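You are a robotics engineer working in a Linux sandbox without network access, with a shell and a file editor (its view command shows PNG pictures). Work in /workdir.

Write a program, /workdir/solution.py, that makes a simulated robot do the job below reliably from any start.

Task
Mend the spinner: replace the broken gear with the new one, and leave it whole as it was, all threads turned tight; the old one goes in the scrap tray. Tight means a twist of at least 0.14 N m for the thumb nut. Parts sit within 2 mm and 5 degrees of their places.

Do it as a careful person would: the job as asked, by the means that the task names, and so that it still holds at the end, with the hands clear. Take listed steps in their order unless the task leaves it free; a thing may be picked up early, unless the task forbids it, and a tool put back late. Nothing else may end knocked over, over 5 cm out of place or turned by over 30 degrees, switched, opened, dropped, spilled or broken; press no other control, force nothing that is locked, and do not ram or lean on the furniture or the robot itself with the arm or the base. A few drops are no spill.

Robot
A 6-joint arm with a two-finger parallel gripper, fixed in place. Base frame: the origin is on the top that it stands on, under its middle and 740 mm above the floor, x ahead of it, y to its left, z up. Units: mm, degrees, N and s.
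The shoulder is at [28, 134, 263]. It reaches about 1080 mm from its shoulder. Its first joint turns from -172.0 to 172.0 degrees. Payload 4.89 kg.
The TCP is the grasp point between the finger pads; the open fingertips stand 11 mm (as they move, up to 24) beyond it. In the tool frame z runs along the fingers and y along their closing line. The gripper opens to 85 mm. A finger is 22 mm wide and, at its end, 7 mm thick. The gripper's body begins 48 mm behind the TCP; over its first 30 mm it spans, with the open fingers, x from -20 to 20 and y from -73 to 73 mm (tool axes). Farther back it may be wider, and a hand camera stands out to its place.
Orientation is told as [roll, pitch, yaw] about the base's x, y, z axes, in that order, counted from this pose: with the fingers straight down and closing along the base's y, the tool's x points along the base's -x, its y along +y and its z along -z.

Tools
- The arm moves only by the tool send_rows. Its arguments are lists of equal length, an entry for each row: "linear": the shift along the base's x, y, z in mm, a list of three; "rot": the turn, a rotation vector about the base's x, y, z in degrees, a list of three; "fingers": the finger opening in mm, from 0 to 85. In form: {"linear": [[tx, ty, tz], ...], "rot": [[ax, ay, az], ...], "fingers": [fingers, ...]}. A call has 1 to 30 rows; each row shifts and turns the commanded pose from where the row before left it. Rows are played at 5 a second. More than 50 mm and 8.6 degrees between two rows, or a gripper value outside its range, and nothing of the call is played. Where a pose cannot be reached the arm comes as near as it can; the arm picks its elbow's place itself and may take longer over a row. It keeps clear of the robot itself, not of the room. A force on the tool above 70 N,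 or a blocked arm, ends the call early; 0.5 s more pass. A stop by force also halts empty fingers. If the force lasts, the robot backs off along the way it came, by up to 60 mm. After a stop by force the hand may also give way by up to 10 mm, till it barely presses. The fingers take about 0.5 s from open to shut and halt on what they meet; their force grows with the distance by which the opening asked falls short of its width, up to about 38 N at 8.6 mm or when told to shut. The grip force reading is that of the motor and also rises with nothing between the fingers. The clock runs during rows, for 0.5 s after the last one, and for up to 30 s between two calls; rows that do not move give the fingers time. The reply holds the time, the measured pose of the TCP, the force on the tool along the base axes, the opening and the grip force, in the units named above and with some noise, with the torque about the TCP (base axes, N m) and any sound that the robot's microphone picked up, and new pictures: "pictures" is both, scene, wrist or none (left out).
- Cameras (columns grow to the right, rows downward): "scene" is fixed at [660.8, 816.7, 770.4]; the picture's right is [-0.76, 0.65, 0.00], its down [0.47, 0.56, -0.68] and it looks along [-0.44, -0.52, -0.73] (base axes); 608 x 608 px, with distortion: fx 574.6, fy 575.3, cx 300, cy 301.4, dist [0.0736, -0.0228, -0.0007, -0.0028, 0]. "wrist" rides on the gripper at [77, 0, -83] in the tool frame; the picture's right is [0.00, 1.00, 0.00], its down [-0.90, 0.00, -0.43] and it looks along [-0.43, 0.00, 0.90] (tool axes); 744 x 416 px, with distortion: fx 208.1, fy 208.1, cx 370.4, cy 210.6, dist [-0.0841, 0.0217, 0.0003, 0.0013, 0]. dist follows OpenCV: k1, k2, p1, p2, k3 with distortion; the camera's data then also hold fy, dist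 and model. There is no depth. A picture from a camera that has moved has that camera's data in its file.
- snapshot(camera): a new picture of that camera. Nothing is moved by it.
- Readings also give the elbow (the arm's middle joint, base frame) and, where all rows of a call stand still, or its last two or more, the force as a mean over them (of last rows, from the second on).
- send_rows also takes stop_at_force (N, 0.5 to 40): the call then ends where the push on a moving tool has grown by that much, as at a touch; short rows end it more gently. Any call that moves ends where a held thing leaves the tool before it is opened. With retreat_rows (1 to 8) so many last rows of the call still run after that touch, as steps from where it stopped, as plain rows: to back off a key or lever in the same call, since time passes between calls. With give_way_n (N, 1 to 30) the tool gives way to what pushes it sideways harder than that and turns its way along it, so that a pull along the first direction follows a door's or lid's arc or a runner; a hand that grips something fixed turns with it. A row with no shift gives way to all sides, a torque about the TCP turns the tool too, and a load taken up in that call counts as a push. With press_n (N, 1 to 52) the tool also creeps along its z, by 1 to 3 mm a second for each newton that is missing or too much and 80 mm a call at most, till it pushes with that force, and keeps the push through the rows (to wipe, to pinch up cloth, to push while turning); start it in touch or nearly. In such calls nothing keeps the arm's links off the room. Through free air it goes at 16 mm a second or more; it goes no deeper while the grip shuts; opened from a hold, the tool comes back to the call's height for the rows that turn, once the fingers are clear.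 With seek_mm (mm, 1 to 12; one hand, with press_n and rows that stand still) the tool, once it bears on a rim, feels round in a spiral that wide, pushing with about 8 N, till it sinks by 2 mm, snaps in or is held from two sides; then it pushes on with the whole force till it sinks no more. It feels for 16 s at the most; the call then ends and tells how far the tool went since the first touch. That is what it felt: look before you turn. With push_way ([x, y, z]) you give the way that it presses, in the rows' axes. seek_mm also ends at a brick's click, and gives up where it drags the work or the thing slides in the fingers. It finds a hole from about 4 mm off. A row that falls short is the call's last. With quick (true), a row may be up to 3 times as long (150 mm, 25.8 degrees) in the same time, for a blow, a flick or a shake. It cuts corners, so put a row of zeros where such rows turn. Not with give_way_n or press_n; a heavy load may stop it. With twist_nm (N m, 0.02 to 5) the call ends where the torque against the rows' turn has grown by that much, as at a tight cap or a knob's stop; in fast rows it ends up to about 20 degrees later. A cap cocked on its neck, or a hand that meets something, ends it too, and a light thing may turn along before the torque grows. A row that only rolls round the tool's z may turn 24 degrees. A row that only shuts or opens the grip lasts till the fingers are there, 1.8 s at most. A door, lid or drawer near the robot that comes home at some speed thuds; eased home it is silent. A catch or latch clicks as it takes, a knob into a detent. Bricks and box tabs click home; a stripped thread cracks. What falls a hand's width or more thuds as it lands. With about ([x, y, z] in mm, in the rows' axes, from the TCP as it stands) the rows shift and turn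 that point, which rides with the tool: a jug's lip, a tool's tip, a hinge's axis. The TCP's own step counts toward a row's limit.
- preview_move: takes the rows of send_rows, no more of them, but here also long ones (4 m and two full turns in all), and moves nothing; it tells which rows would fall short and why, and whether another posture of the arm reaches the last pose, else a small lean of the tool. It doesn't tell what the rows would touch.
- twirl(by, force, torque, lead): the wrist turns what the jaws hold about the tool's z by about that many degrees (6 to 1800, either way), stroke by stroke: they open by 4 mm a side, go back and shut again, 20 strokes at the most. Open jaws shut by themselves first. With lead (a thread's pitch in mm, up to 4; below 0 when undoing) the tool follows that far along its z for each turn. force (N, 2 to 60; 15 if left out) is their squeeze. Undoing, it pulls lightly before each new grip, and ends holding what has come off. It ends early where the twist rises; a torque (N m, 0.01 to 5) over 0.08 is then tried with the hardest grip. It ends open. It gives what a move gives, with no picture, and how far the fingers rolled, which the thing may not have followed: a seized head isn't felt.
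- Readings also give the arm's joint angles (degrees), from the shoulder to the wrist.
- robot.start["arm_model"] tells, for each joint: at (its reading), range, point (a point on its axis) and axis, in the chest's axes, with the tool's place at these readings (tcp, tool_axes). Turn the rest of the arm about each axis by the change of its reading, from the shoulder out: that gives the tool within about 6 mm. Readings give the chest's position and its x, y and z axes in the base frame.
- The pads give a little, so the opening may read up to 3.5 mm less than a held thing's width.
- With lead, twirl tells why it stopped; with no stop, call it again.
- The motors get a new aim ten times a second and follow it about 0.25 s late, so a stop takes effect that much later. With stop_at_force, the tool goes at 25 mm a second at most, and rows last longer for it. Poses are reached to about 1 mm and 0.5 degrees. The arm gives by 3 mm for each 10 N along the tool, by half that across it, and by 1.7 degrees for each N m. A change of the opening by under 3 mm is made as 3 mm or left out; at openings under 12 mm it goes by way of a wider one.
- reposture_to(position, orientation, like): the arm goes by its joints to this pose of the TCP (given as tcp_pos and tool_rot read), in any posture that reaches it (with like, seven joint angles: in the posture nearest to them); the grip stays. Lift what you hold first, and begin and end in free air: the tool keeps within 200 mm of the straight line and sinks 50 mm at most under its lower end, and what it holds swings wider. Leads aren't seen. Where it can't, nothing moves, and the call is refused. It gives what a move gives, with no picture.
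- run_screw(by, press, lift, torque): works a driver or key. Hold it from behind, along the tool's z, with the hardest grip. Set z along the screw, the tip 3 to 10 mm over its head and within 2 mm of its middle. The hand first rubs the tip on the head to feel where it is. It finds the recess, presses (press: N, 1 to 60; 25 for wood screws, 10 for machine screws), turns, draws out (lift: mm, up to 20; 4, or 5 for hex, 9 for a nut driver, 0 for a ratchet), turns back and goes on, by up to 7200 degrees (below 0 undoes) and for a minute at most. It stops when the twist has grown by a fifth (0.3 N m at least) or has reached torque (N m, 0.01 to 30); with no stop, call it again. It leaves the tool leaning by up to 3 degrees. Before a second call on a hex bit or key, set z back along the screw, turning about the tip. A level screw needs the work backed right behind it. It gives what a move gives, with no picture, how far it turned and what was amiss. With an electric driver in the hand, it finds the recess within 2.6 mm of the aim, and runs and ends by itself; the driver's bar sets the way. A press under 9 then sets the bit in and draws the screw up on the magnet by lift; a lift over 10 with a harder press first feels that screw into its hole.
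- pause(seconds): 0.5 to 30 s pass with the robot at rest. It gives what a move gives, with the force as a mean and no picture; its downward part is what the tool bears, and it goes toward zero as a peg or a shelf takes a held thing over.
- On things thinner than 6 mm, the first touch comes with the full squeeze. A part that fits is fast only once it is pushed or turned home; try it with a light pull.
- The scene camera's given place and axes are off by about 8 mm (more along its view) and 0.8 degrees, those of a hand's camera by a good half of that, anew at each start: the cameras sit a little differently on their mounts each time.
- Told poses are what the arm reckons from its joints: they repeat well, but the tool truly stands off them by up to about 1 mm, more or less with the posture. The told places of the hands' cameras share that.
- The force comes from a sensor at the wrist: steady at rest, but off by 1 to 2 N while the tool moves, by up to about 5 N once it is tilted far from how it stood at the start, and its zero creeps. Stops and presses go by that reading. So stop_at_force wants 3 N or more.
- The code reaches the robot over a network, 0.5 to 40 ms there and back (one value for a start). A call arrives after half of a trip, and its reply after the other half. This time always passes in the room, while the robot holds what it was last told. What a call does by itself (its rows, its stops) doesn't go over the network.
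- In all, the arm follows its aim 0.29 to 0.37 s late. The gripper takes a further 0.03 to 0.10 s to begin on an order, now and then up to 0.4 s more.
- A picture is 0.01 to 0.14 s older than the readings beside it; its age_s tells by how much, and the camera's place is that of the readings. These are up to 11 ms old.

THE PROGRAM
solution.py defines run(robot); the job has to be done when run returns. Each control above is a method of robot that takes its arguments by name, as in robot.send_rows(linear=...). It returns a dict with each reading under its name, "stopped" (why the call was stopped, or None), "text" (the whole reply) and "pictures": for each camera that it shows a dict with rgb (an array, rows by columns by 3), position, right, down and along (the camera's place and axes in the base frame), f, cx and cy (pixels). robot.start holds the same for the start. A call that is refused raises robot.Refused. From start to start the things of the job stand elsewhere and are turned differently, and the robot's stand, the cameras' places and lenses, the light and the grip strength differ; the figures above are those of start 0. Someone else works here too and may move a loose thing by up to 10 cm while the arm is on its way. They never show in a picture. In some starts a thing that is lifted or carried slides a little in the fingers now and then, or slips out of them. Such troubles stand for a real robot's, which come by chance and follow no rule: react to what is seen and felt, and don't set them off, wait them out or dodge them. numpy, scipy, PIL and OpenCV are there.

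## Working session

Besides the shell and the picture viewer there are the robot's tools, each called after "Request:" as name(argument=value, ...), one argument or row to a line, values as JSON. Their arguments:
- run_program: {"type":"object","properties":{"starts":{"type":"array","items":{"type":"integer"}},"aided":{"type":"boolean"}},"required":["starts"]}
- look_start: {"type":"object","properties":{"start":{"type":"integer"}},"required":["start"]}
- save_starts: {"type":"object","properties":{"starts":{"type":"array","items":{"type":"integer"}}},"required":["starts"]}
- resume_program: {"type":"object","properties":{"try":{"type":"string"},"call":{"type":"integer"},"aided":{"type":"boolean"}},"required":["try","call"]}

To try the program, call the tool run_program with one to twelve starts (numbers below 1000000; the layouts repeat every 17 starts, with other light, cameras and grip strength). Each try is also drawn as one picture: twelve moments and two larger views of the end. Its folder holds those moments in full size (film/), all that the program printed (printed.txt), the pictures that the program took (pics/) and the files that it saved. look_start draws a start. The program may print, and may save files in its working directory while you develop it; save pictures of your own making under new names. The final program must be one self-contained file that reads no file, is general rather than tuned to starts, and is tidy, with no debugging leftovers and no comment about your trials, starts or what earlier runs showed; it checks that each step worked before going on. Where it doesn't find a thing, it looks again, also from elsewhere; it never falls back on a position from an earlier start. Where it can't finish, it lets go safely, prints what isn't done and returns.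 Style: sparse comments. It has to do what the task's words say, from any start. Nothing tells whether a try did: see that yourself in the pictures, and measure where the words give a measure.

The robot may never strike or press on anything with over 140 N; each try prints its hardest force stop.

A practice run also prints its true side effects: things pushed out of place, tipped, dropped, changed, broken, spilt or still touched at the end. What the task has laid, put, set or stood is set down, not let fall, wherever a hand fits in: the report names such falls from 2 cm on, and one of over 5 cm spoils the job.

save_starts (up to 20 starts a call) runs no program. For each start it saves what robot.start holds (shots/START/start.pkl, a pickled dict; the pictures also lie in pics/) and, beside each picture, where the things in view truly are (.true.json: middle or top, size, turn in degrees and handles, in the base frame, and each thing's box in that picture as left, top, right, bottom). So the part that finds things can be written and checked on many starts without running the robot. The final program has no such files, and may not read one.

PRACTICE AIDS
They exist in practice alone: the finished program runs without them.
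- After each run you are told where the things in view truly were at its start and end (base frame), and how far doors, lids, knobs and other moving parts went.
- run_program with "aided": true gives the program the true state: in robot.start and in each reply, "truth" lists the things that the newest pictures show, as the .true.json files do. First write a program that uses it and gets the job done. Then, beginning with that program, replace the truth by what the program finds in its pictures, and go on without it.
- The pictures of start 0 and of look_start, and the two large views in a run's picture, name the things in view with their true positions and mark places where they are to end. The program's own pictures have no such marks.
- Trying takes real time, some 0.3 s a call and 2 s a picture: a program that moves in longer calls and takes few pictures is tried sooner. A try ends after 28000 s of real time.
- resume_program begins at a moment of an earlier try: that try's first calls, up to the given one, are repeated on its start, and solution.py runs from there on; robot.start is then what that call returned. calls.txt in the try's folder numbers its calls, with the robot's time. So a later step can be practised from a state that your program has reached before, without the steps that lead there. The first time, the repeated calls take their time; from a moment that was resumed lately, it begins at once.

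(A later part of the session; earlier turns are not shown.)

View /workdir/pics/m0.png

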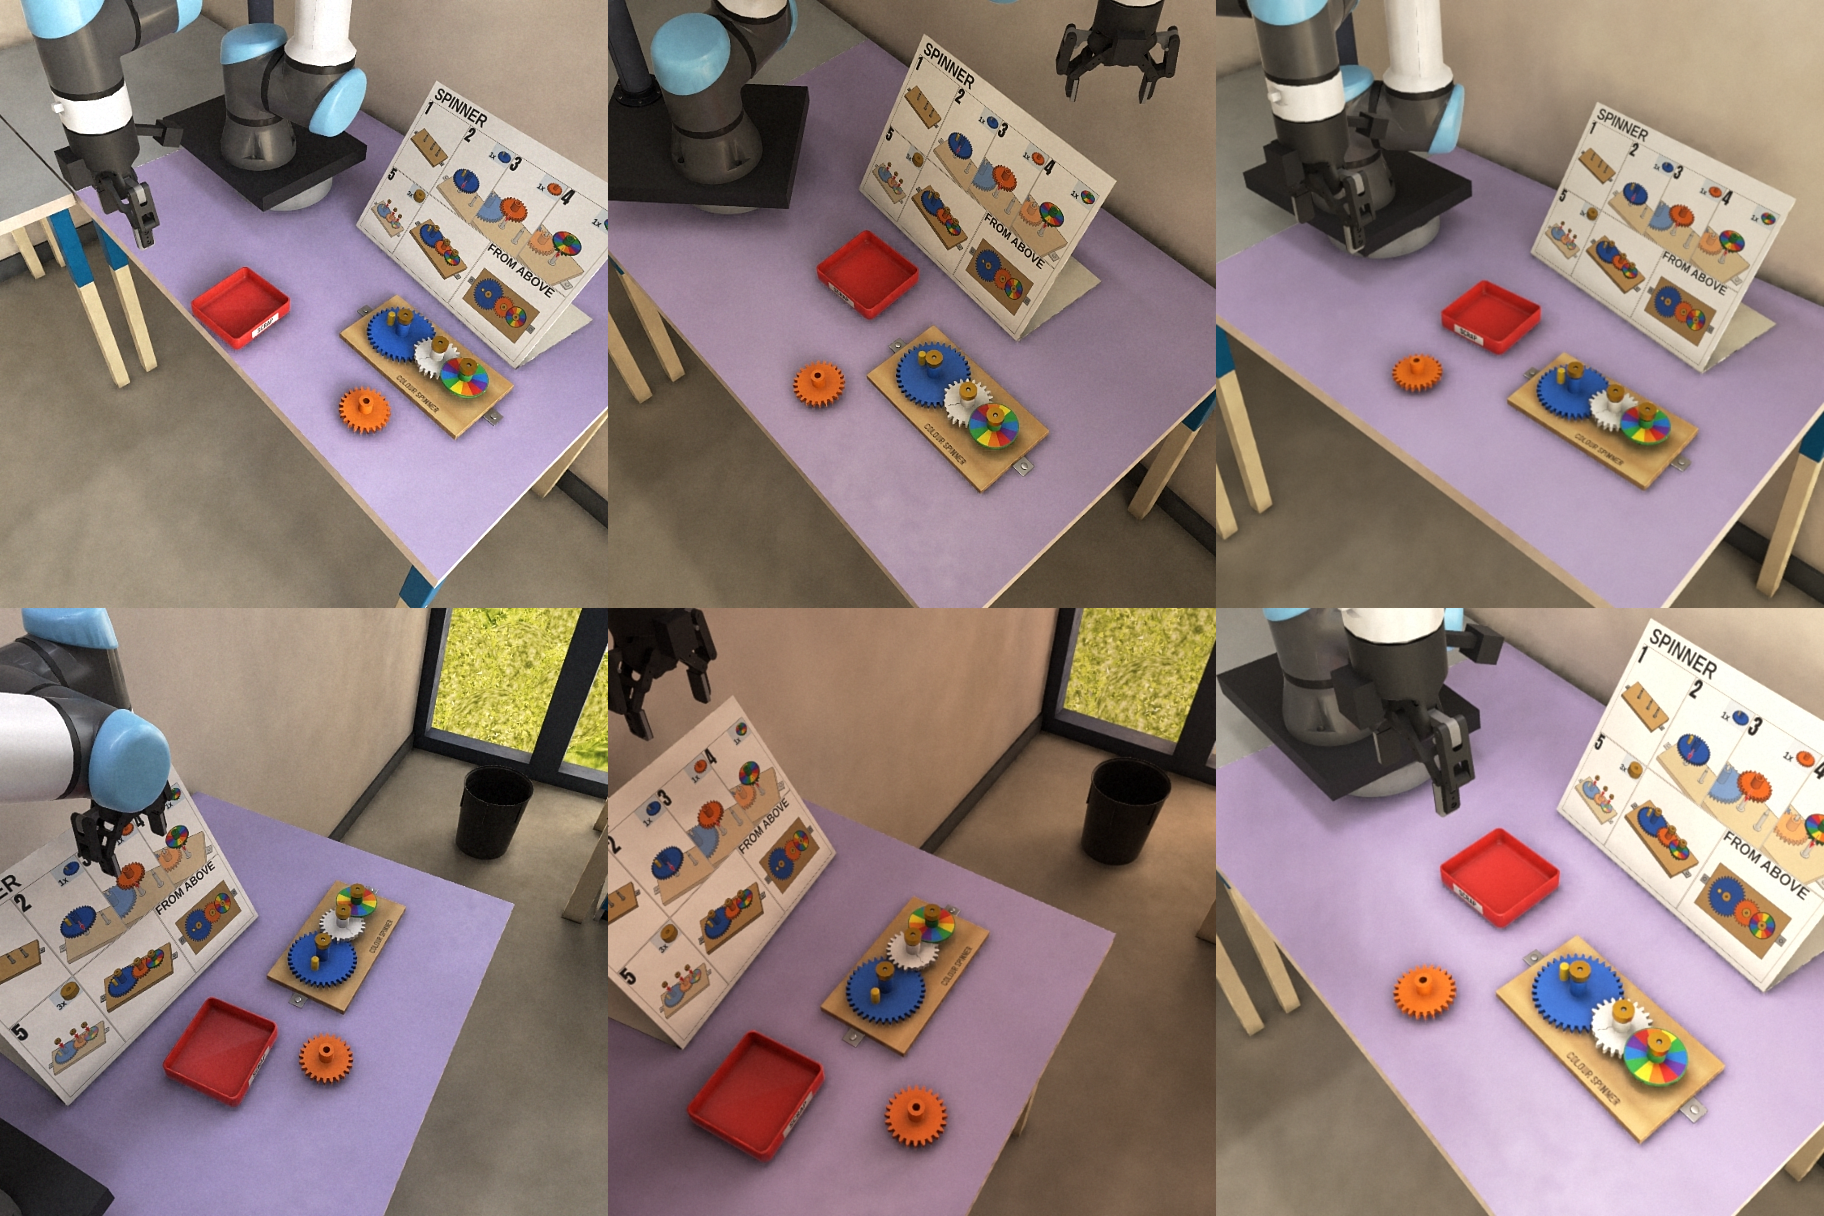

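View /workdir/pics/m1.png

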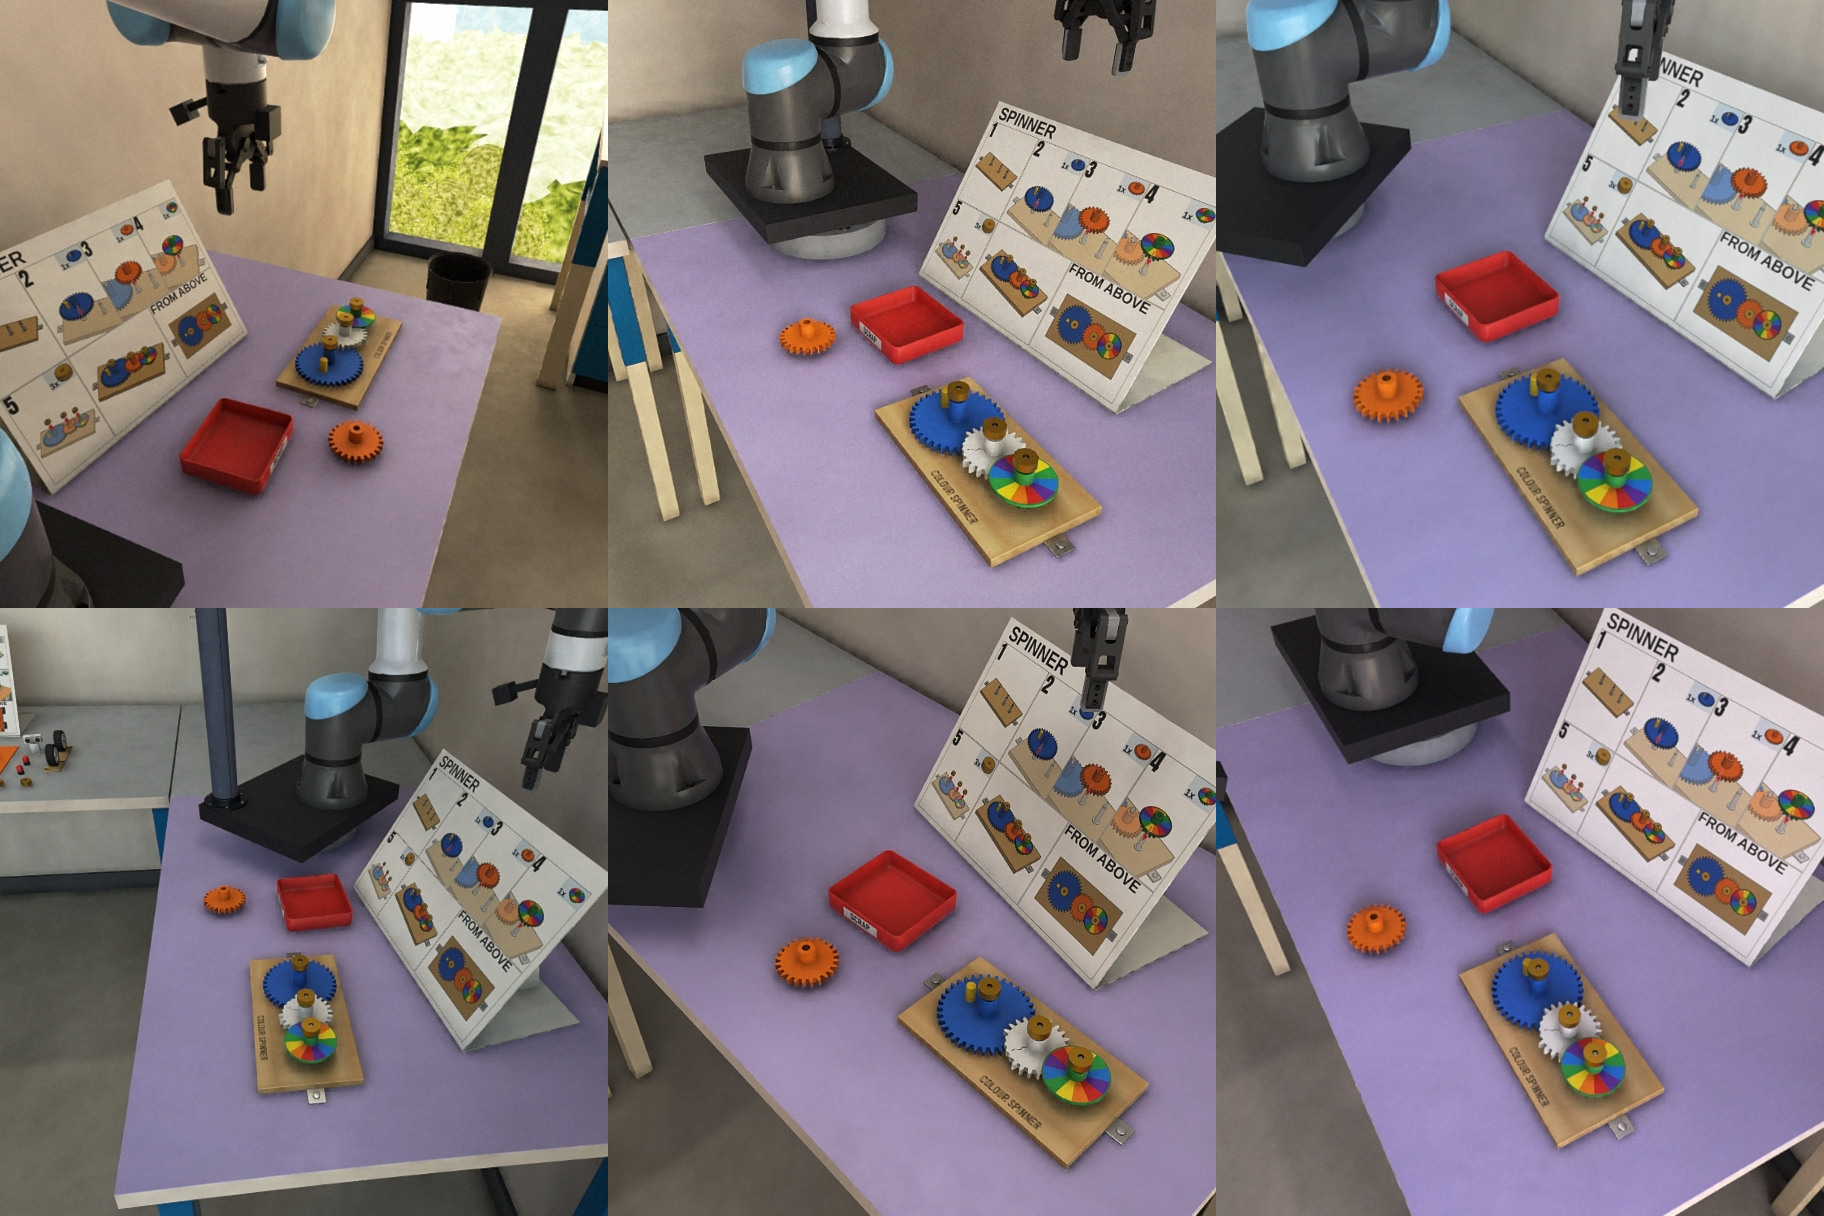

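View /workdir/pics/m2.png

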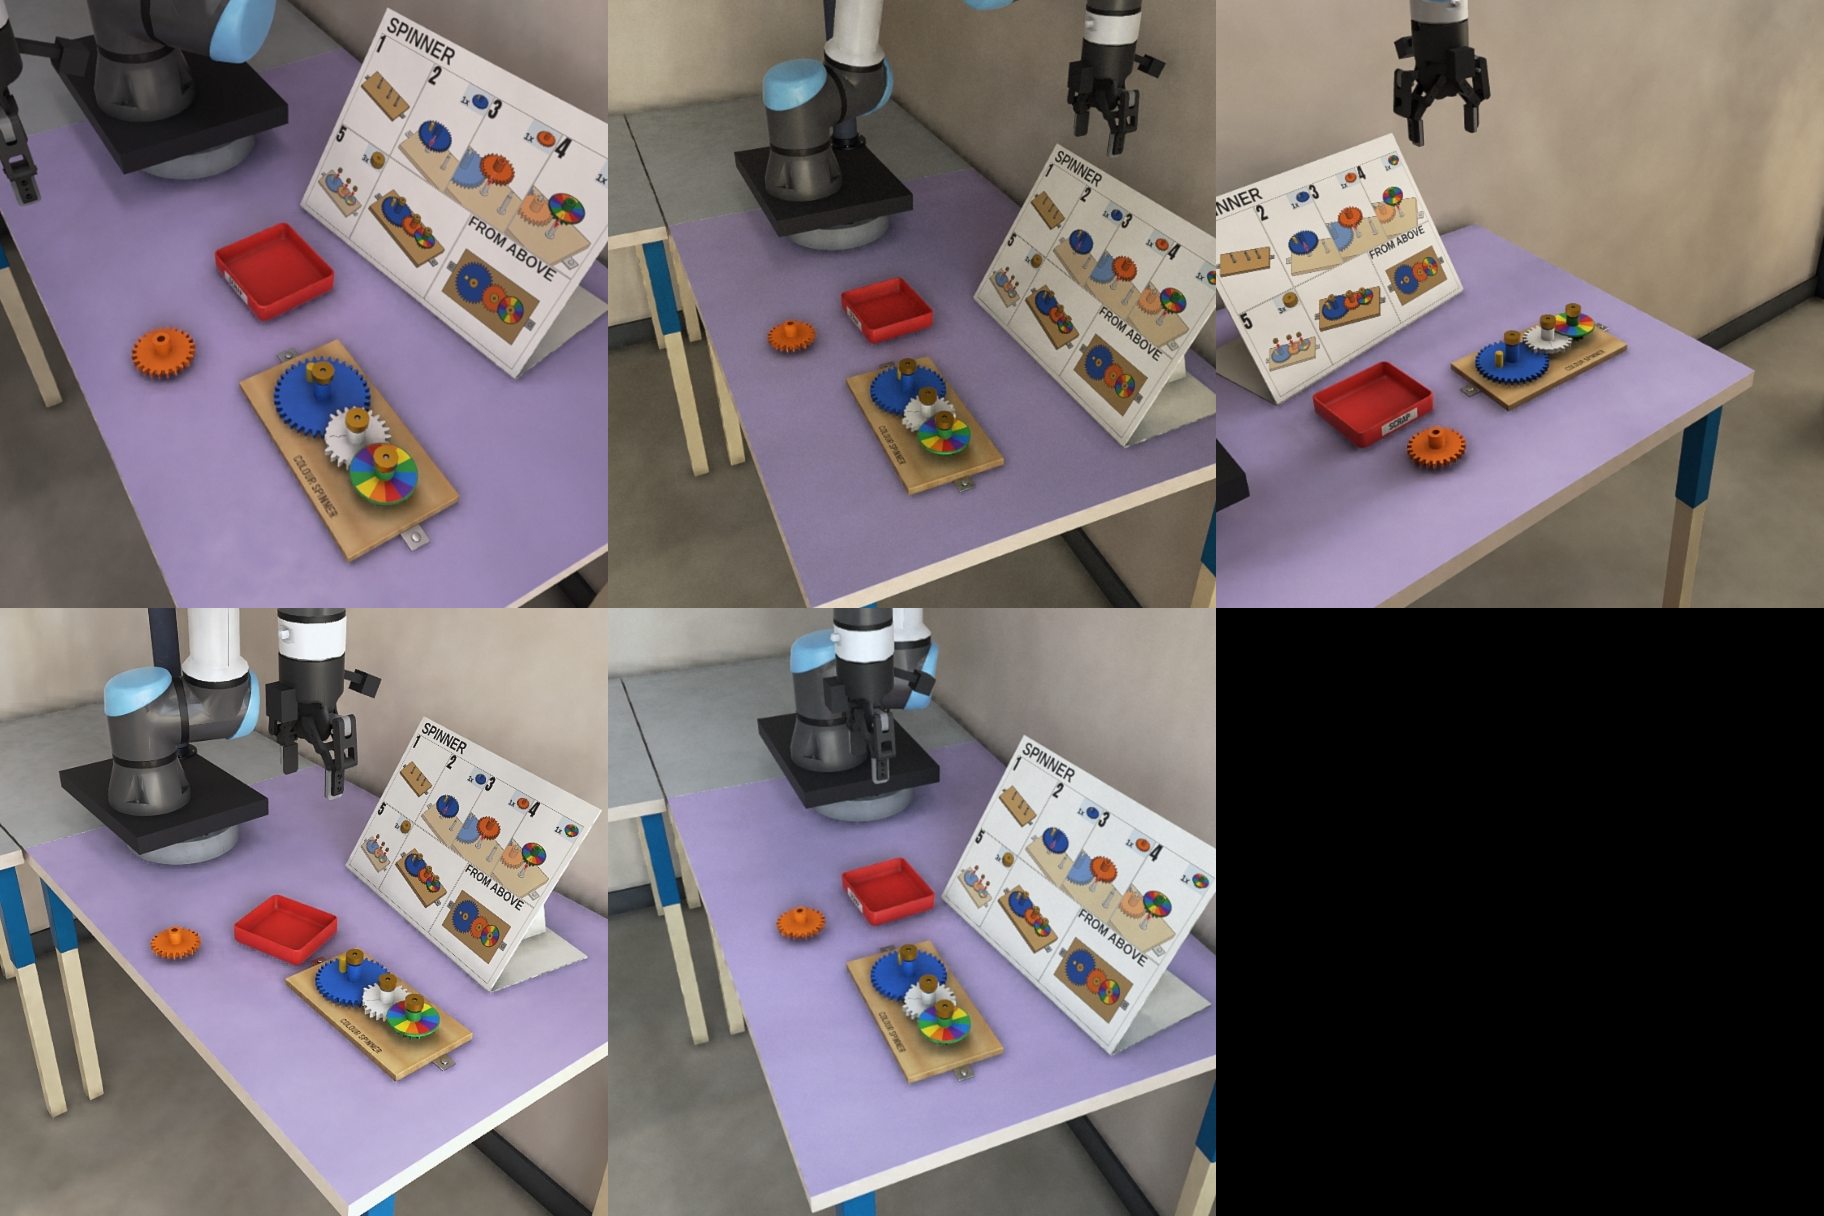

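```bash
cd /workdir; python3 -c "
from PIL import Image
a=Image.open('shots/8/pics/000_scene.png').crop((240,330,500,590)).resize((910,910),Image.LANCZOS)
b=Image.open('shots/8/pics/000_scene.png').crop((320,40,608,400)).resize((728,910),Image.LANCZOS)
W=Image.new('RGB',(1638,910)); W.paste(a,(0,0)); W.paste(b,(910,0)); W.save('pics/z.png')
W=Image.new('RGB',(744*2,416*3))
for i,s in enumerate([3,4,5,6,14,15]):
    W.paste(Image.open(f'shots/{s}/pics/000_wrist.png'),(744*(i%2),416*(i//2)))
W.save('pics/w.png')
"
```

```text
(no output)
```

View /workdir/pics/z.png

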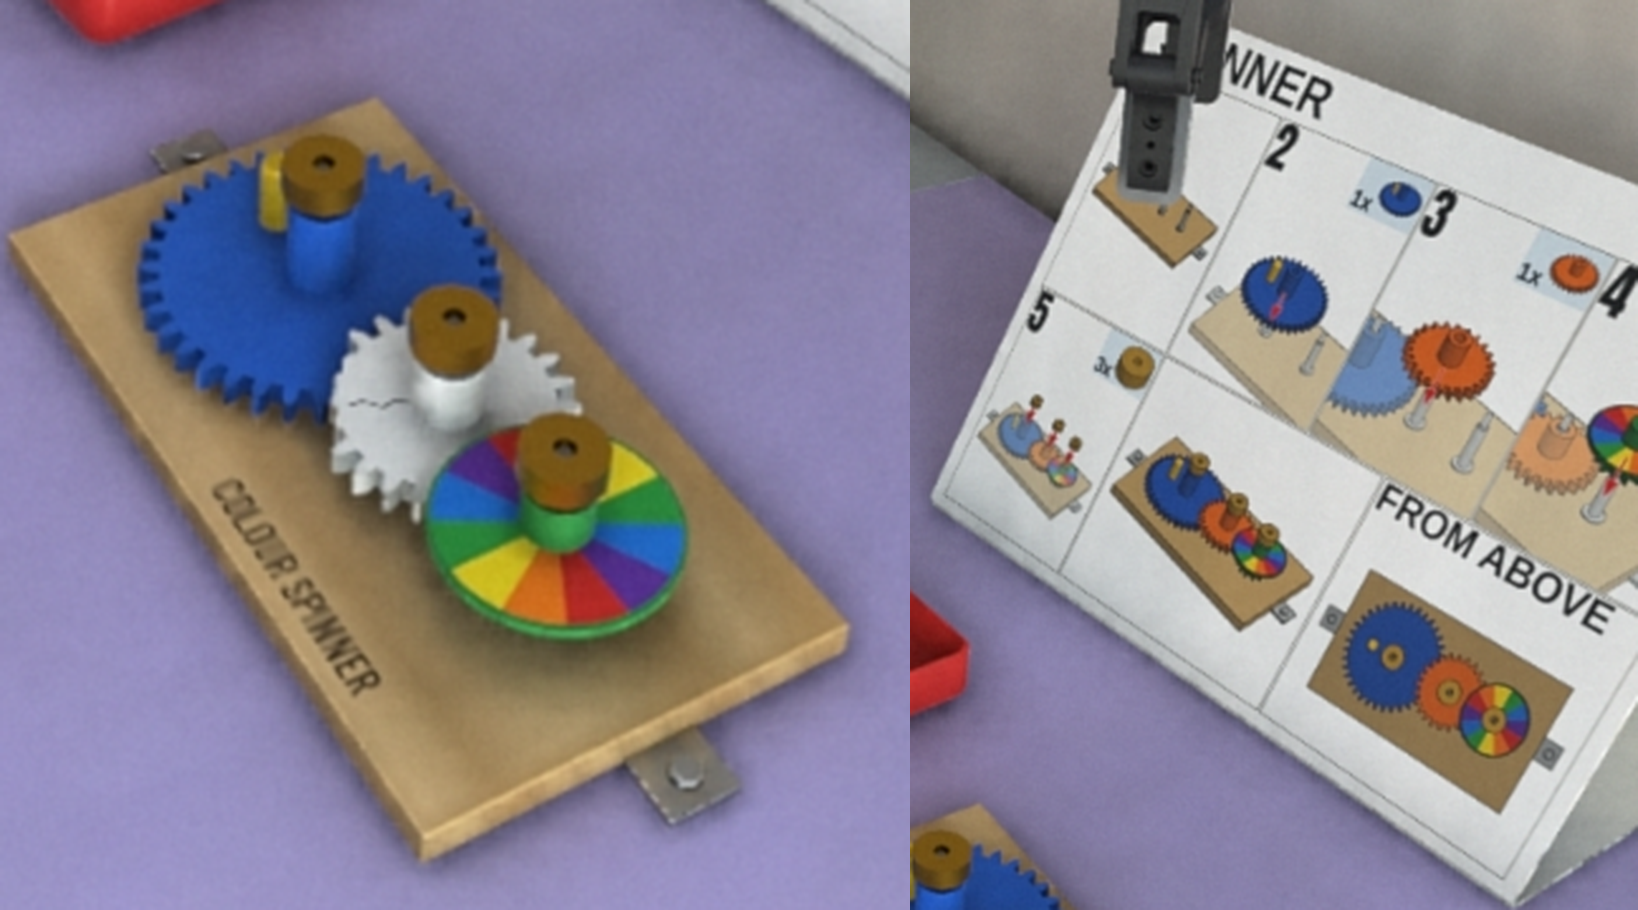

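View /workdir/pics/w.png

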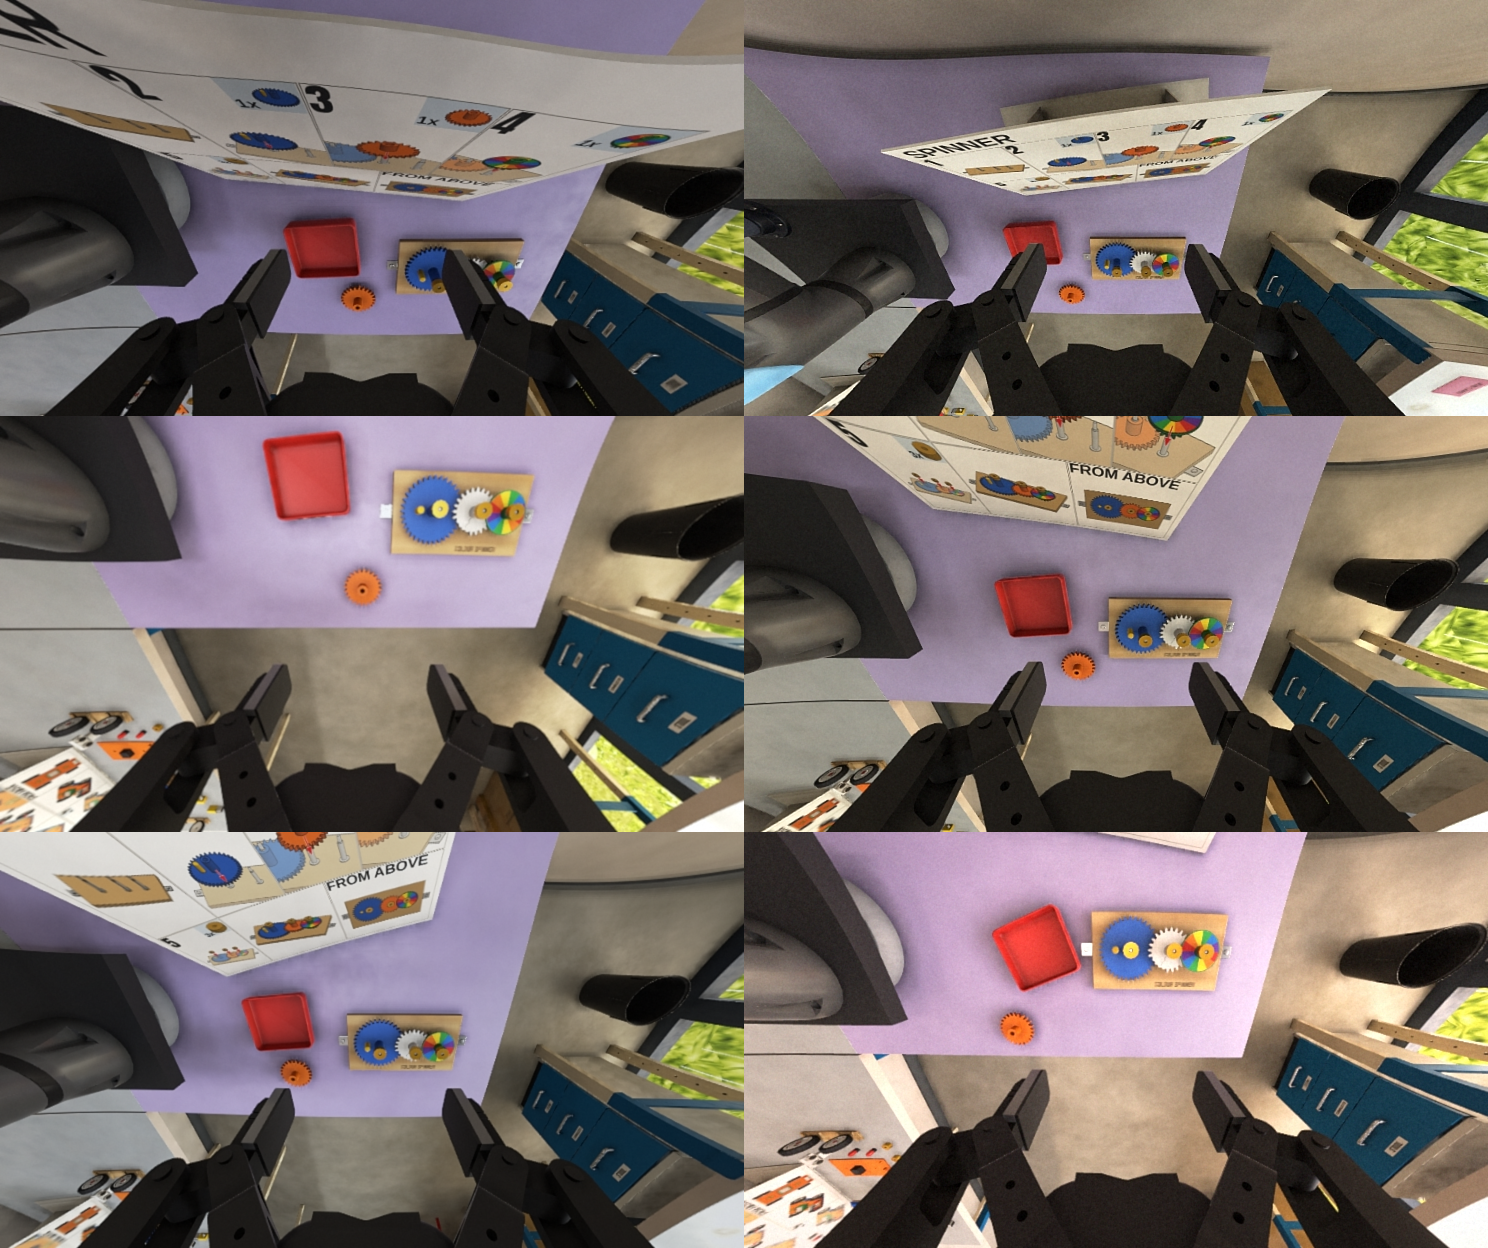

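```bash
cd /workdir; python3 -c "
import pickle,numpy as np
from scipy.spatial.transform import Rotation as Ro
np.set_printoptions(precision=3,suppress=True,linewidth=200)
for s in range(17):
    d=pickle.load(open(f'shots/{s}/start.pkl','rb'))
    R=Ro.from_euler('xyz',d['tool_rot'],degrees=True).as_matrix()@np.diag([-1,1,-1])
    w=d['pictures']['wrist']
    print(s,R.T@(w['position']-d['tcp_pos']),R.T@w['right'],R.T@w['along'],w['cx'],w['cy'],w['fy'],w['dist'],w['model'], d['pictures']['scene'].get('model'), d['pictures']['scene'].get('dist'))
"
cat > solution.py <<'EOF'
import numpy as np, pickle
from scipy.spatial.transform import Rotation as Ro
np.set_printoptions(precision=2, suppress=True)

class A:
    def __init__(s, robot):
        s.r = robot; s.last = robot.start; s.w = 85; s.log = []
    def note(s, tag, rep):
        s.last = rep
        print('==', tag, '\n', ' | '.join(l for l in rep['text'].split('\n') if not l.startswith(('chest', 'elbow'))))
        s.log.append((tag, rep))
        return rep
    def go(s, p, yaw, w=None, step=30, tag='go', rot=None, **kw):
        if w is not None: s.w = w
        p0 = np.array(s.last['tcp_pos']); R0 = Ro.from_euler('xyz', s.last['tool_rot'], degrees=True)
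        R1 = Ro.from_euler('xyz', [0, 0, yaw], degrees=True) if rot is None else rot
        rv = (R1 * R0.inv()).as_rotvec(degrees=True); d = np.array(p) - p0
        n = int(max(1, np.ceil(np.linalg.norm(d) / step), np.ceil(np.linalg.norm(rv) / 8)))
        n = min(n, 28)
        lin = [(d / n).tolist()] * n + [[0, 0, 0]] * 2; rot = [(rv / n).tolist()] * n + [[0, 0, 0]] * 2
        return s.note(tag + str(np.array(p)), s.r.send_rows(linear=lin, rot=rot, fingers=[s.w] * (n + 2), **kw))

def run(robot):
    a = A(robot)
    T = robot.start['truth']
    print(T)
    things = T if isinstance(T, list) else T['things']
    c = np.array([t['centre'] for t in things if t['name'] == 'colour wheel'][0])
    b = np.array([t['centre'] for t in things if t['name'] == 'broken gear'][0])
    g = np.array([t['centre'] for t in things if t['name'] == 'new gear'][0])
    a.go([b[0], b[1], 200], 90, pictures='wrist')
    a.go([b[0], b[1], 110], 90, pictures='wrist')
    a.go([b[0], b[1], 110], 0, pictures='wrist')
    a.go([g[0]+40, g[1], 110], 0, pictures='wrist')
    a.go([g[0]+40, g[1], 110], 90)
    a.go([g[0], g[1]-70, 40], 90, pictures='wrist')
    a.go([g[0], g[1]-70, 110], 90)
    a.go([c[0], c[1], 110], 90, w=40, pictures='wrist')
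    a.go([c[0], c[1], 74], 90, w=40, pictures='both')
    a.go([c[0], c[1], 74], 90, w=20, pictures='both')
    a.note('twirl', robot.twirl(by=-1800, force=30, lead=-1.5))
    a.note('snap', robot.send_rows(linear=[[0,0,0]], rot=[[0,0,0]], fingers=[20], pictures='both'))
    pickle.dump(a.log, open('log.pkl', 'wb'))
EOF
```

```text
0 [ 76.256   0.067 -82.733] [0. 1. 0.] [-0.43  -0.     0.903] 370.4 210.6 208.1 [-0.084  0.022  0.     0.001  0.   ] radial radial [ 0.074 -0.023 -0.001 -0.003  0.   ]
1 [ 77.3  -0.6 -82.7] [0.    1.    0.001] [-0.429 -0.001  0.903] 370.4 210.6 208.1 [-0.084  0.022  0.     0.001  0.   ] radial radial [ 0.074 -0.023 -0.001 -0.003  0.   ]
2 [ 77.4   0.5 -82.6] [0.002 1.    0.   ] [-0.43   0.001  0.903] 370.4 210.6 208.1 [-0.084  0.022  0.     0.001  0.   ] radial radial [ 0.074 -0.023 -0.001 -0.003  0.   ]
3 [ 76.3     0.256 -82.701] [ 0.     1.    -0.001] [-0.43   0.001  0.903] 370.4 210.6 208.1 [-0.084  0.022  0.     0.001  0.   ] radial radial [ 0.074 -0.023 -0.001 -0.003  0.   ]
4 [ 77.4  -0.3 -82.5] [ 0.  1. -0.] [-0.43   0.     0.903] 370.4 210.6 208.1 [-0.084  0.022  0.     0.001  0.   ] radial radial [ 0.074 -0.023 -0.001 -0.003  0.   ]
5 [ 77.3   0.4 -82.8] [-0.  1.  0.] [-0.431 -0.     0.902] 370.4 210.6 208.1 [-0.084  0.022  0.     0.001  0.   ] radial radial [ 0.074 -0.023 -0.001 -0.003  0.   ]
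6 [ 77.    0.6 -82.5] [-0.001  1.     0.001] [-0.429 -0.001  0.903] 370.4 210.6 208.1 [-0.084  0.022  0.     0.001  0.   ] radial radial [ 0.074 -0.023 -0.001 -0.003  0.   ]
7 [ 77.    0.5 -82.6] [-0.002  1.    -0.002] [-0.43   0.002  0.903] 370.4 210.6 208.1 [-0.084  0.022  0.     0.001  0.   ] radial radial [ 0.074 -0.023 -0.001 -0.003  0.   ]
8 [ 77.5  -0.1 -82.4] [-0.001  1.     0.   ] [-0.43  -0.     0.903] 370.4 210.6 208.1 [-0.084  0.022  0.     0.001  0.   ] radial radial [ 0.074 -0.023 -0.001 -0.003  0.   ]
9 [ 77.3   0.  -83. ] [-0.001  1.     0.   ] [-0.432 -0.001  0.902] 370.4 210.6 208.1 [-0.084  0.022  0.     0.001  0.   ] radial radial [ 0.074 -0.023 -0.001 -0.003  0.   ]
10 [ 76.4   0.4 -82.6] [-0.     1.    -0.001] [-0.429  0.001  0.904] 370.4 210.6 208.1 [-0.084  0.022  0.     0.001  0.   ] radial radial [ 0.074 -0.023 -0.001 -0.003  0.   ]
11 [ 76.698   0.457 -82.801] [ 0.001  1.    -0.002] [-0.433  0.002  0.902] 370.4 210.6 208.1 [-0.084  0.022  0.     0.001  0.   ] radial radial [ 0.074 -0.023 -0.001 -0.003  0.   ]
12 [ 76.656   0.7   -82.334] [-0.  1.  0.] [-0.431  0.     0.903] 370.4 210.6 208.1 [-0.084  0.022  0.     0.001  0.   ] radial radial [ 0.074 -0.023 -0.001 -0.003  0.   ]
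13 [ 76.3  -0.2 -82.8] [0.001 1.    0.002] [-0.431 -0.001  0.902] 370.4 210.6 208.1 [-0.084  0.022  0.     0.001  0.   ] radial radial [ 0.074 -0.023 -0.001 -0.003  0.   ]
14 [ 76.6   0.2 -82.6] [ 0.  1. -0.] [-0.431  0.     0.902] 370.4 210.6 208.1 [-0.084  0.022  0.     0.001  0.   ] radial radial [ 0.074 -0.023 -0.001 -0.003  0.   ]
15 [ 79.1   0.2 -81.5] [ 0.001  1.    -0.001] [-0.431  0.001  0.902] 370.4 210.6 208.1 [-0.084  0.022  0.     0.001  0.   ] radial radial [ 0.074 -0.023 -0.001 -0.003  0.   ]
16 [ 77.499   0.435 -82.4  ] [-0.001  1.    -0.001] [-0.428  0.     0.904] 370.4 210.6 208.1 [-0.084  0.022  0.     0.001  0.   ] radial radial [ 0.074 -0.023 -0.001 -0.003  0.   ]
```

Request:
run_program(
  starts=[0],
  aided=true,
)

```text
start 0: the program ran to its end; ended at 98 s after 12 calls; force stops 0; side effects: spinner nut2 is still touched; picture: runs/002_start0/film.png
truly, at the start (base frame, mm): crank gear middle [130.0, 475.0, 33.0], turned 90.0 degrees; new gear middle [277.0, 539.0, 19.0], turned -7.0 degrees; colour wheel middle [130.0, 603.0, 33.0], turned 90.0 degrees; thumb nut middle [130.0, 475.0, 59.0], turned 90.0 degrees; thumb nut middle [130.0, 548.0, 59.0], turned 90.0 degrees; thumb nut middle [130.0, 603.0, 59.0], turned 90.0 degrees; broken gear middle [130.0, 548.0, 33.0], turned 90.0 degrees; scrap tray top [299.0, 256.0, 4.0], turned -174.0 degrees; scrap tray middle [299.0, 256.0, 15.0], turned -174.0 degrees
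truly, at the end (base frame, mm): crank gear middle [130.0, 475.0, 33.0], turned 90.0 degrees; new gear middle [277.0, 539.0, 19.0], turned -7.0 degrees; colour wheel middle [130.0, 603.0, 33.0], turned 90.0 degrees; thumb nut middle [130.0, 475.0, 59.0], turned 90.0 degrees; thumb nut middle [130.0, 548.0, 59.0], turned 90.0 degrees; thumb nut middle [130.0, 603.0, 62.0], turned -155.0 degrees; broken gear middle [130.0, 548.0, 33.0], turned 90.0 degrees; scrap tray top [299.0, 256.0, 4.0], turned -174.0 degrees; leaflet middle [-86.0, 438.0, 133.0], turned 84.0 degrees; scrap tray middle [299.0, 256.0, 15.0], turned -174.0 degrees
[210.0, -130.0]
== go[277. 469.  40.] 
 clock: 17.0 | tcp_pos: [276.7, 469.0, 40.5] | tool_rot: [-0.2, 0.1, 89.8] | force: [-0.2, -0.5, 0.0] | mean force: [-0.1, -0.7, -0.1] | wrist_torque: [0.07, -0.01, 0.0] | gripper_width: 85.2 | gripper_force: 0.1 | joint angles: [50.3, 30.5, 0.0, 121.6, 152.2, 90.3, -39.5] | joints allow a turn about the tool's z of: [210.0, -130.0]
== go[277. 469. 110.] 
 clock: 18.6 | tcp_pos: [277.1, 469.1, 110.2] | tool_rot: [0.1, -0.3, 89.8] | force: [-0.1, -0.2, -0.1] | mean force: [-0.33, -0.71, -0.03] | wrist_torque: [0.03, -0.01, 0.0] | gripper_width: 85.2 | gripper_force: 0.0 | joint angles: [50.0, 21.3, 0.0, 120.2, 141.7, 89.7, -39.8] | joints allow a turn about the tool's z of: [210.0, -130.0]
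== go[130. 603. 110.] 
 clock: 21.1 | tcp_pos: [130.0, 602.5, 109.5] | tool_rot: [-0.1, 0.1, 90.2] | force: [-0.1, -0.3, -0.2] | mean force: [-0.59, -0.09, -0.16] | wrist_torque: [0.05, -0.01, -0.01] | gripper_width: 40.3 | gripper_force: 0.0 | joint angles: [70.7, 30.4, 0.0, 104.6, 135.0, 90.1, -19.5] | joints allow a turn about the tool's z of: [190.0, -150.0]
== go[130. 603.  74.] 
 clock: 22.5 | tcp_pos: [130.2, 602.8, 74.5] | tool_rot: [-0.1, 0.1, 90.2] | force: [0.0, -0.4, 0.5] | mean force: [-0.03, -0.15, 0.2] | wrist_torque: [0.07, -0.01, 0.01] | gripper_width: 40.3 | gripper_force: 0.1 | joint angles: [70.7, 34.1, 0.0, 105.5, 139.5, 90.1, -19.5] | joints allow a turn about the tool's z of: [190.0, -150.0]
== go[130. 603.  74.] 
 clock: 23.7 | tcp_pos: [129.8, 602.8, 74.6] | tool_rot: [0.2, -0.1, 89.9] | force: [-2.9, -3.9, 3.5] | mean force: [-2.4, -2.36, 2.57] | wrist_torque: [0.06, -0.07, 0.02] | gripper_width: 25.9 | gripper_force: 18.5 | joint angles: [70.5, 34.0, 0.0, 105.7, 139.7, 89.7, -19.3] | joints allow a turn about the tool's z of: [190.0, -150.0]
== twirl 
 clock: 97.4 | tcp_pos: [129.3, 602.8, 77.1] | tool_rot: [0.8, -0.5, -139.7] | force: [-0.2, -0.3, 0.1] | mean force: [-0.23, -0.31, 0.11] | wrist_torque: [0.04, -0.03, 0.01] | gripper_width: 38.9 | gripper_force: 0.1 | joint angles: [70.9, 34.0, 0.0, 104.8, 138.0, 90.4, -149.5] | fingers rolled: -851.0 | strokes: 7
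== snap 
 clock: 98.4 | tcp_pos: [129.3, 602.8, 77.3] | tool_rot: [0.8, -0.5, -139.7] | force: [-0.1, -0.4, 0.5] | mean force: [-0.19, -0.33, 0.54] | wrist_torque: [0.07, -0.02, 0.01] | gripper_width: 24.7 | gripper_force: 18.4 | joint angles: [70.9, 34.0, 0.0, 104.8, 138.0, 90.4, -149.5] | joints allow a turn about the tool's z of: [320.0, -20.0]
```

```bash
cd /workdir; ls runs/002_start0 runs/002_start0/pics; cat runs/002_start0/calls.txt; cut -c1-420 runs/002_start0/printed.txt | head -14; python3 -c "
import pickle
L=pickle.load(open('runs/002_start0/log.pkl','rb'))
print({k:v for k,v in L[-2][1].items() if k not in('pictures','truth')})
print(L[-1][1]['truth'])
"
```

```text
runs/002_start0:
calls.txt
film
film.png
log.pkl
pics
printed.txt
solution.py

runs/002_start0/pics:
000_scene.json
000_scene.png
000_wrist.json
000_wrist.png
001_wrist.json
001_wrist.png
002_wrist.json
002_wrist.png
004_wrist.json
004_wrist.png
005_wrist.json
005_wrist.png
008_wrist.json
008_wrist.png
011_wrist.json
011_wrist.png
012_scene.json
012_scene.png
012_wrist.json
012_wrist.png
013_scene.json
013_scene.png
013_wrist.json
013_wrist.png
016_scene.json
016_scene.png
016_wrist.json
016_wrist.png
1 4.2 s send_rows
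2 5.9 s send_rows
3 9.3 s send_rows
4 11.7 s send_rows
5 15.2 s send_rows
6 17.0 s send_rows
7 18.6 s send_rows
8 21.1 s send_rows
9 22.5 s send_rows
10 23.7 s send_rows
11 97.4 s twirl
12 98.4 s send_rows
[{'name': 'crank gear', 'centre': [130.0, 475.0, 33.0], 'size': [114.0, 114.0, 38.0], 'yaw': 90.0, 'tilt': 0, 'foot_top_z': [14.0, 52.0]}, {'name': 'new gear', 'centre': [277.0, 539.0, 19.0], 'size': [78.0, 78.0, 38.0], 'yaw': -7.0, 'tilt': 0, 'foot_top_z': [0.0, 38.0]}, {'name': 'colour wheel', 'centre': [130.0, 603.0, 33.0], 'size': [72.0, 72.0, 38.0], 'yaw': 90.0, 'tilt': 0, 'foot_top_z': [14.0, 52.0]}, {'name': '
== go[130. 548. 200.] 
 clock: 4.2 | tcp_pos: [129.4, 548.2, 199.6] | tool_rot: [-0.2, -0.1, 90.0] | force: [0.4, -0.5, -0.2] | mean force: [0.08, -0.04, -0.23] | wrist_torque: [0.07, 0.06, 0.0] | gripper_width: 85.2 | gripper_force: 0.0 | joint angles: [68.8, 16.1, 0.0, 109.8, 126.2, 90.2, -21.2] | joints allow a turn about the tool's z of: [190.0, -150.0]
== go[130. 548. 110.] 
 clock: 5.9 | tcp_pos: [130.1, 547.8, 110.2] | tool_rot: [0.1, 0.1, 90.0] | force: [-0.1, -0.4, 0.6] | mean force: [-0.07, -0.18, 0.19] | wrist_torque: [0.06, -0.01, 0.01] | gripper_width: 85.2 | gripper_force: 0.0 | joint angles: [68.6, 24.9, 0.0, 114.1, 138.9, 90.0, -21.3] | joints allow a turn about the tool's z of: [190.0, -150.0]
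== go[130. 548. 110.] 
 clock: 9.3 | tcp_pos: [129.9, 547.8, 109.9] | tool_rot: [0.1, 0.1, 0.1] | force: [0.0, -0.3, 0.8] | mean force: [-0.27, -0.23, 0.74] | wrist_torque: [0.03, -0.01, 0.01] | gripper_width: 85.2 | gripper_force: 0.0 | joint angles: [68.6, 24.9, 0.0, 114.3, 139.2, 89.8, 68.5] | joints allow a turn about the tool's z of: [100.0, -240.0]
== go[317. 539. 110.] 
 clock: 11.7 | tcp_pos: [316.9, 538.5, 109.7] | tool_rot: [0.1, -0.1, -0.2] | force: [-0.2, -0.8, -0.3] | mean force: [0.44, -0.54, -0.18] | wrist_torque: [0.09, -0.01, -0.01] | gripper_width: 85.2 | gripper_force: 0.1 | joint angles: [51.5, 29.4, 0.0, 106.6, 136.1, 90.0, 51.7] | joints allow a turn about the tool's z of: [120.0, -220.0]
== go[317. 539. 110.] 
 clock: 15.2 | tcp_pos: [317.0, 538.7, 109.6] | tool_rot: [0.1, -0.1, 90.3] | force: [-0.7, -1.1, 0.0] | mean force: [-0.61, -0.69, -0.15] | wrist_torque: [0.15, -0.09, 0.01] | gripper_width: 85.2 | gripper_force: 0.0 | joint angles: [51.5, 29.4, 0.0, 106.5, 136.0, 89.9, -38.9] | joints allow a turn about the tool's z of: [210.0, -130.0]
== go[277. 469.  40.] 
 clock: 17.0 | tcp_pos: [276.7, 469.0, 40.5] | tool_rot: [-0.2, 0.1, 89.8] | force: [-0.2, -0.5, 0.0] | mean force: [-0.1, -0.7, -0.1] | wrist_torque: [0.07, -0.01, 0.0] | gripper_width: 85.2 | gripper_force: 0.1 | joint angles: [50.3, 30.5, 0.0, 121.6, 152.2, 90.3, -39.5] | joints allow a turn about the tool's z of: [210.0, -130.0]
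== go[277. 469. 110.] 
{'stopped': None, 'text': 'clock: 97.4\ntcp_pos: [129.3, 602.8, 77.1]\ntool_rot: [0.8, -0.5, -139.7]\nforce: [-0.2, -0.3, 0.1]\nmean force: [-0.23, -0.31, 0.11]\nwrist_torque: [0.04, -0.03, 0.01]\ngripper_width: 38.9\ngripper_force: 0.1\njoint angles: [70.9, 34.0, 0.0, 104.8, 138.0, 90.4, -149.5]\nelbow: [131.0, 227.1, 615.0]\nchest position: [0.2, 0.1, 262.9]\nchest axes: [[1.0, 0.0, 0.0], [0.0, 1.0, 0.0], [0.0, 0.0, 1.0]]\nfingers rolled: -851.0\nstrokes: 7', 'clock': 97.4, 'tcp_pos': [129.3, 602.8, 77.1], 'tool_rot': [0.8, -0.5, -139.7], 'force': [-0.2, -0.3, 0.1], 'mean force': [-0.23, -0.31, 0.11], 'wrist_torque': [0.04, -0.03, 0.01], 'gripper_width': 38.9, 'gripper_force': 0.1, 'joint angles': [70.9, 34.0, 0.0, 104.8, 138.0, 90.4, -149.5], 'elbow': [131.0, 227.1, 615.0], 'chest position': [0.2, 0.1, 262.9], 'chest axes': [[1.0, 0.0, 0.0], [0.0, 1.0, 0.0], [0.0, 0.0, 1.0]], 'fingers rolled': -851.0, 'strokes': 7}
[{'name': 'crank gear', 'centre': [130.0, 475.0, 33.0], 'size': [114.0, 114.0, 38.0], 'yaw': 90.0, 'tilt': 0, 'foot_top_z': [14.0, 52.0]}, {'name': 'new gear', 'centre': [277.0, 539.0, 19.0], 'size': [78.0, 78.0, 38.0], 'yaw': -7.0, 'tilt': 0, 'foot_top_z': [0.0, 38.0]}, {'name': 'colour wheel', 'centre': [130.0, 603.0, 33.0], 'size': [72.0, 72.0, 38.0], 'yaw': 90.0, 'tilt': 0, 'foot_top_z': [14.0, 52.0]}, {'name': 'thumb nut', 'centre': [130.0, 475.0, 59.0], 'size': [26.0, 26.0, 14.0], 'yaw': 90.0, 'tilt': 0, 'foot_top_z': [52.0, 66.0]}, {'name': 'thumb nut', 'centre': [130.0, 548.0, 59.0], 'size': [26.0, 26.0, 14.0], 'yaw': 90.0, 'tilt': 0, 'foot_top_z': [52.0, 66.0]}, {'name': 'thumb nut', 'centre': [130.0, 603.0, 62.0], 'size': [26.0, 26.0, 14.0], 'yaw': -155.0, 'tilt': 0, 'foot_top_z': [55.0, 69.0]}, {'name': 'broken gear', 'centre':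 [130.0, 548.0, 33.0], 'size': [78.0, 78.0, 38.0], 'yaw': 90.0, 'tilt': 0, 'foot_top_z': [14.0, 52.0]}, {'name': 'scrap tray', 'top': [299.0, 256.0, 4.0], 'size': [124.0, 114.0], 'yaw': -174.0}, {'name': 'leaflet', 'centre': [-86.0, 438.0, 133.0], 'size': [420.0, 193.0, 265.0], 'yaw': 84.0, 'tilt': 0, 'foot_top_z': [0.0, 265.0]}, {'name': 'scrap tray', 'centre': [299.0, 256.0, 15.0], 'size': [130.0, 120.0, 30.0], 'yaw': -174.0, 'tilt': 0, 'foot_top_z': [0.0, 30.0]}]
```

```bash
cd /workdir; cat > mont.py <<'EOF'
import sys
from PIL import Image, ImageDraw
# usage: mont.py out cols scale crop(or -) files...
out,cols,sc,crop=sys.argv[1],int(sys.argv[2]),float(sys.argv[3]),sys.argv[4]
ims=[]
for f in sys.argv[5:]:
    im=Image.open(f).convert('RGB')
    if crop!='-': im=im.crop(tuple(map(int,crop.split(','))))
    im=im.resize((int(im.width*sc),int(im.height*sc)),Image.BICUBIC)
    ImageDraw.Draw(im).text((3,3),'/'.join(f.split('/')[-3:]),fill=(255,255,0))
    ims.append(im)
w=max(i.width for i in ims);h=max(i.height for i in ims)
W=Image.new('RGB',(w*cols,h*((len(ims)+cols-1)//cols)))
for k,i in enumerate(ims): W.paste(i,(w*(k%cols),h*(k//cols)))
W.save(out)
EOF
P=runs/002_start0/pics; python3 mont.py pics/a.png 3 1.4 170,0,570,416 $P/00[12458]_wrist.png $P/01[1236]_wrist.png
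```

```text
(no output)
```

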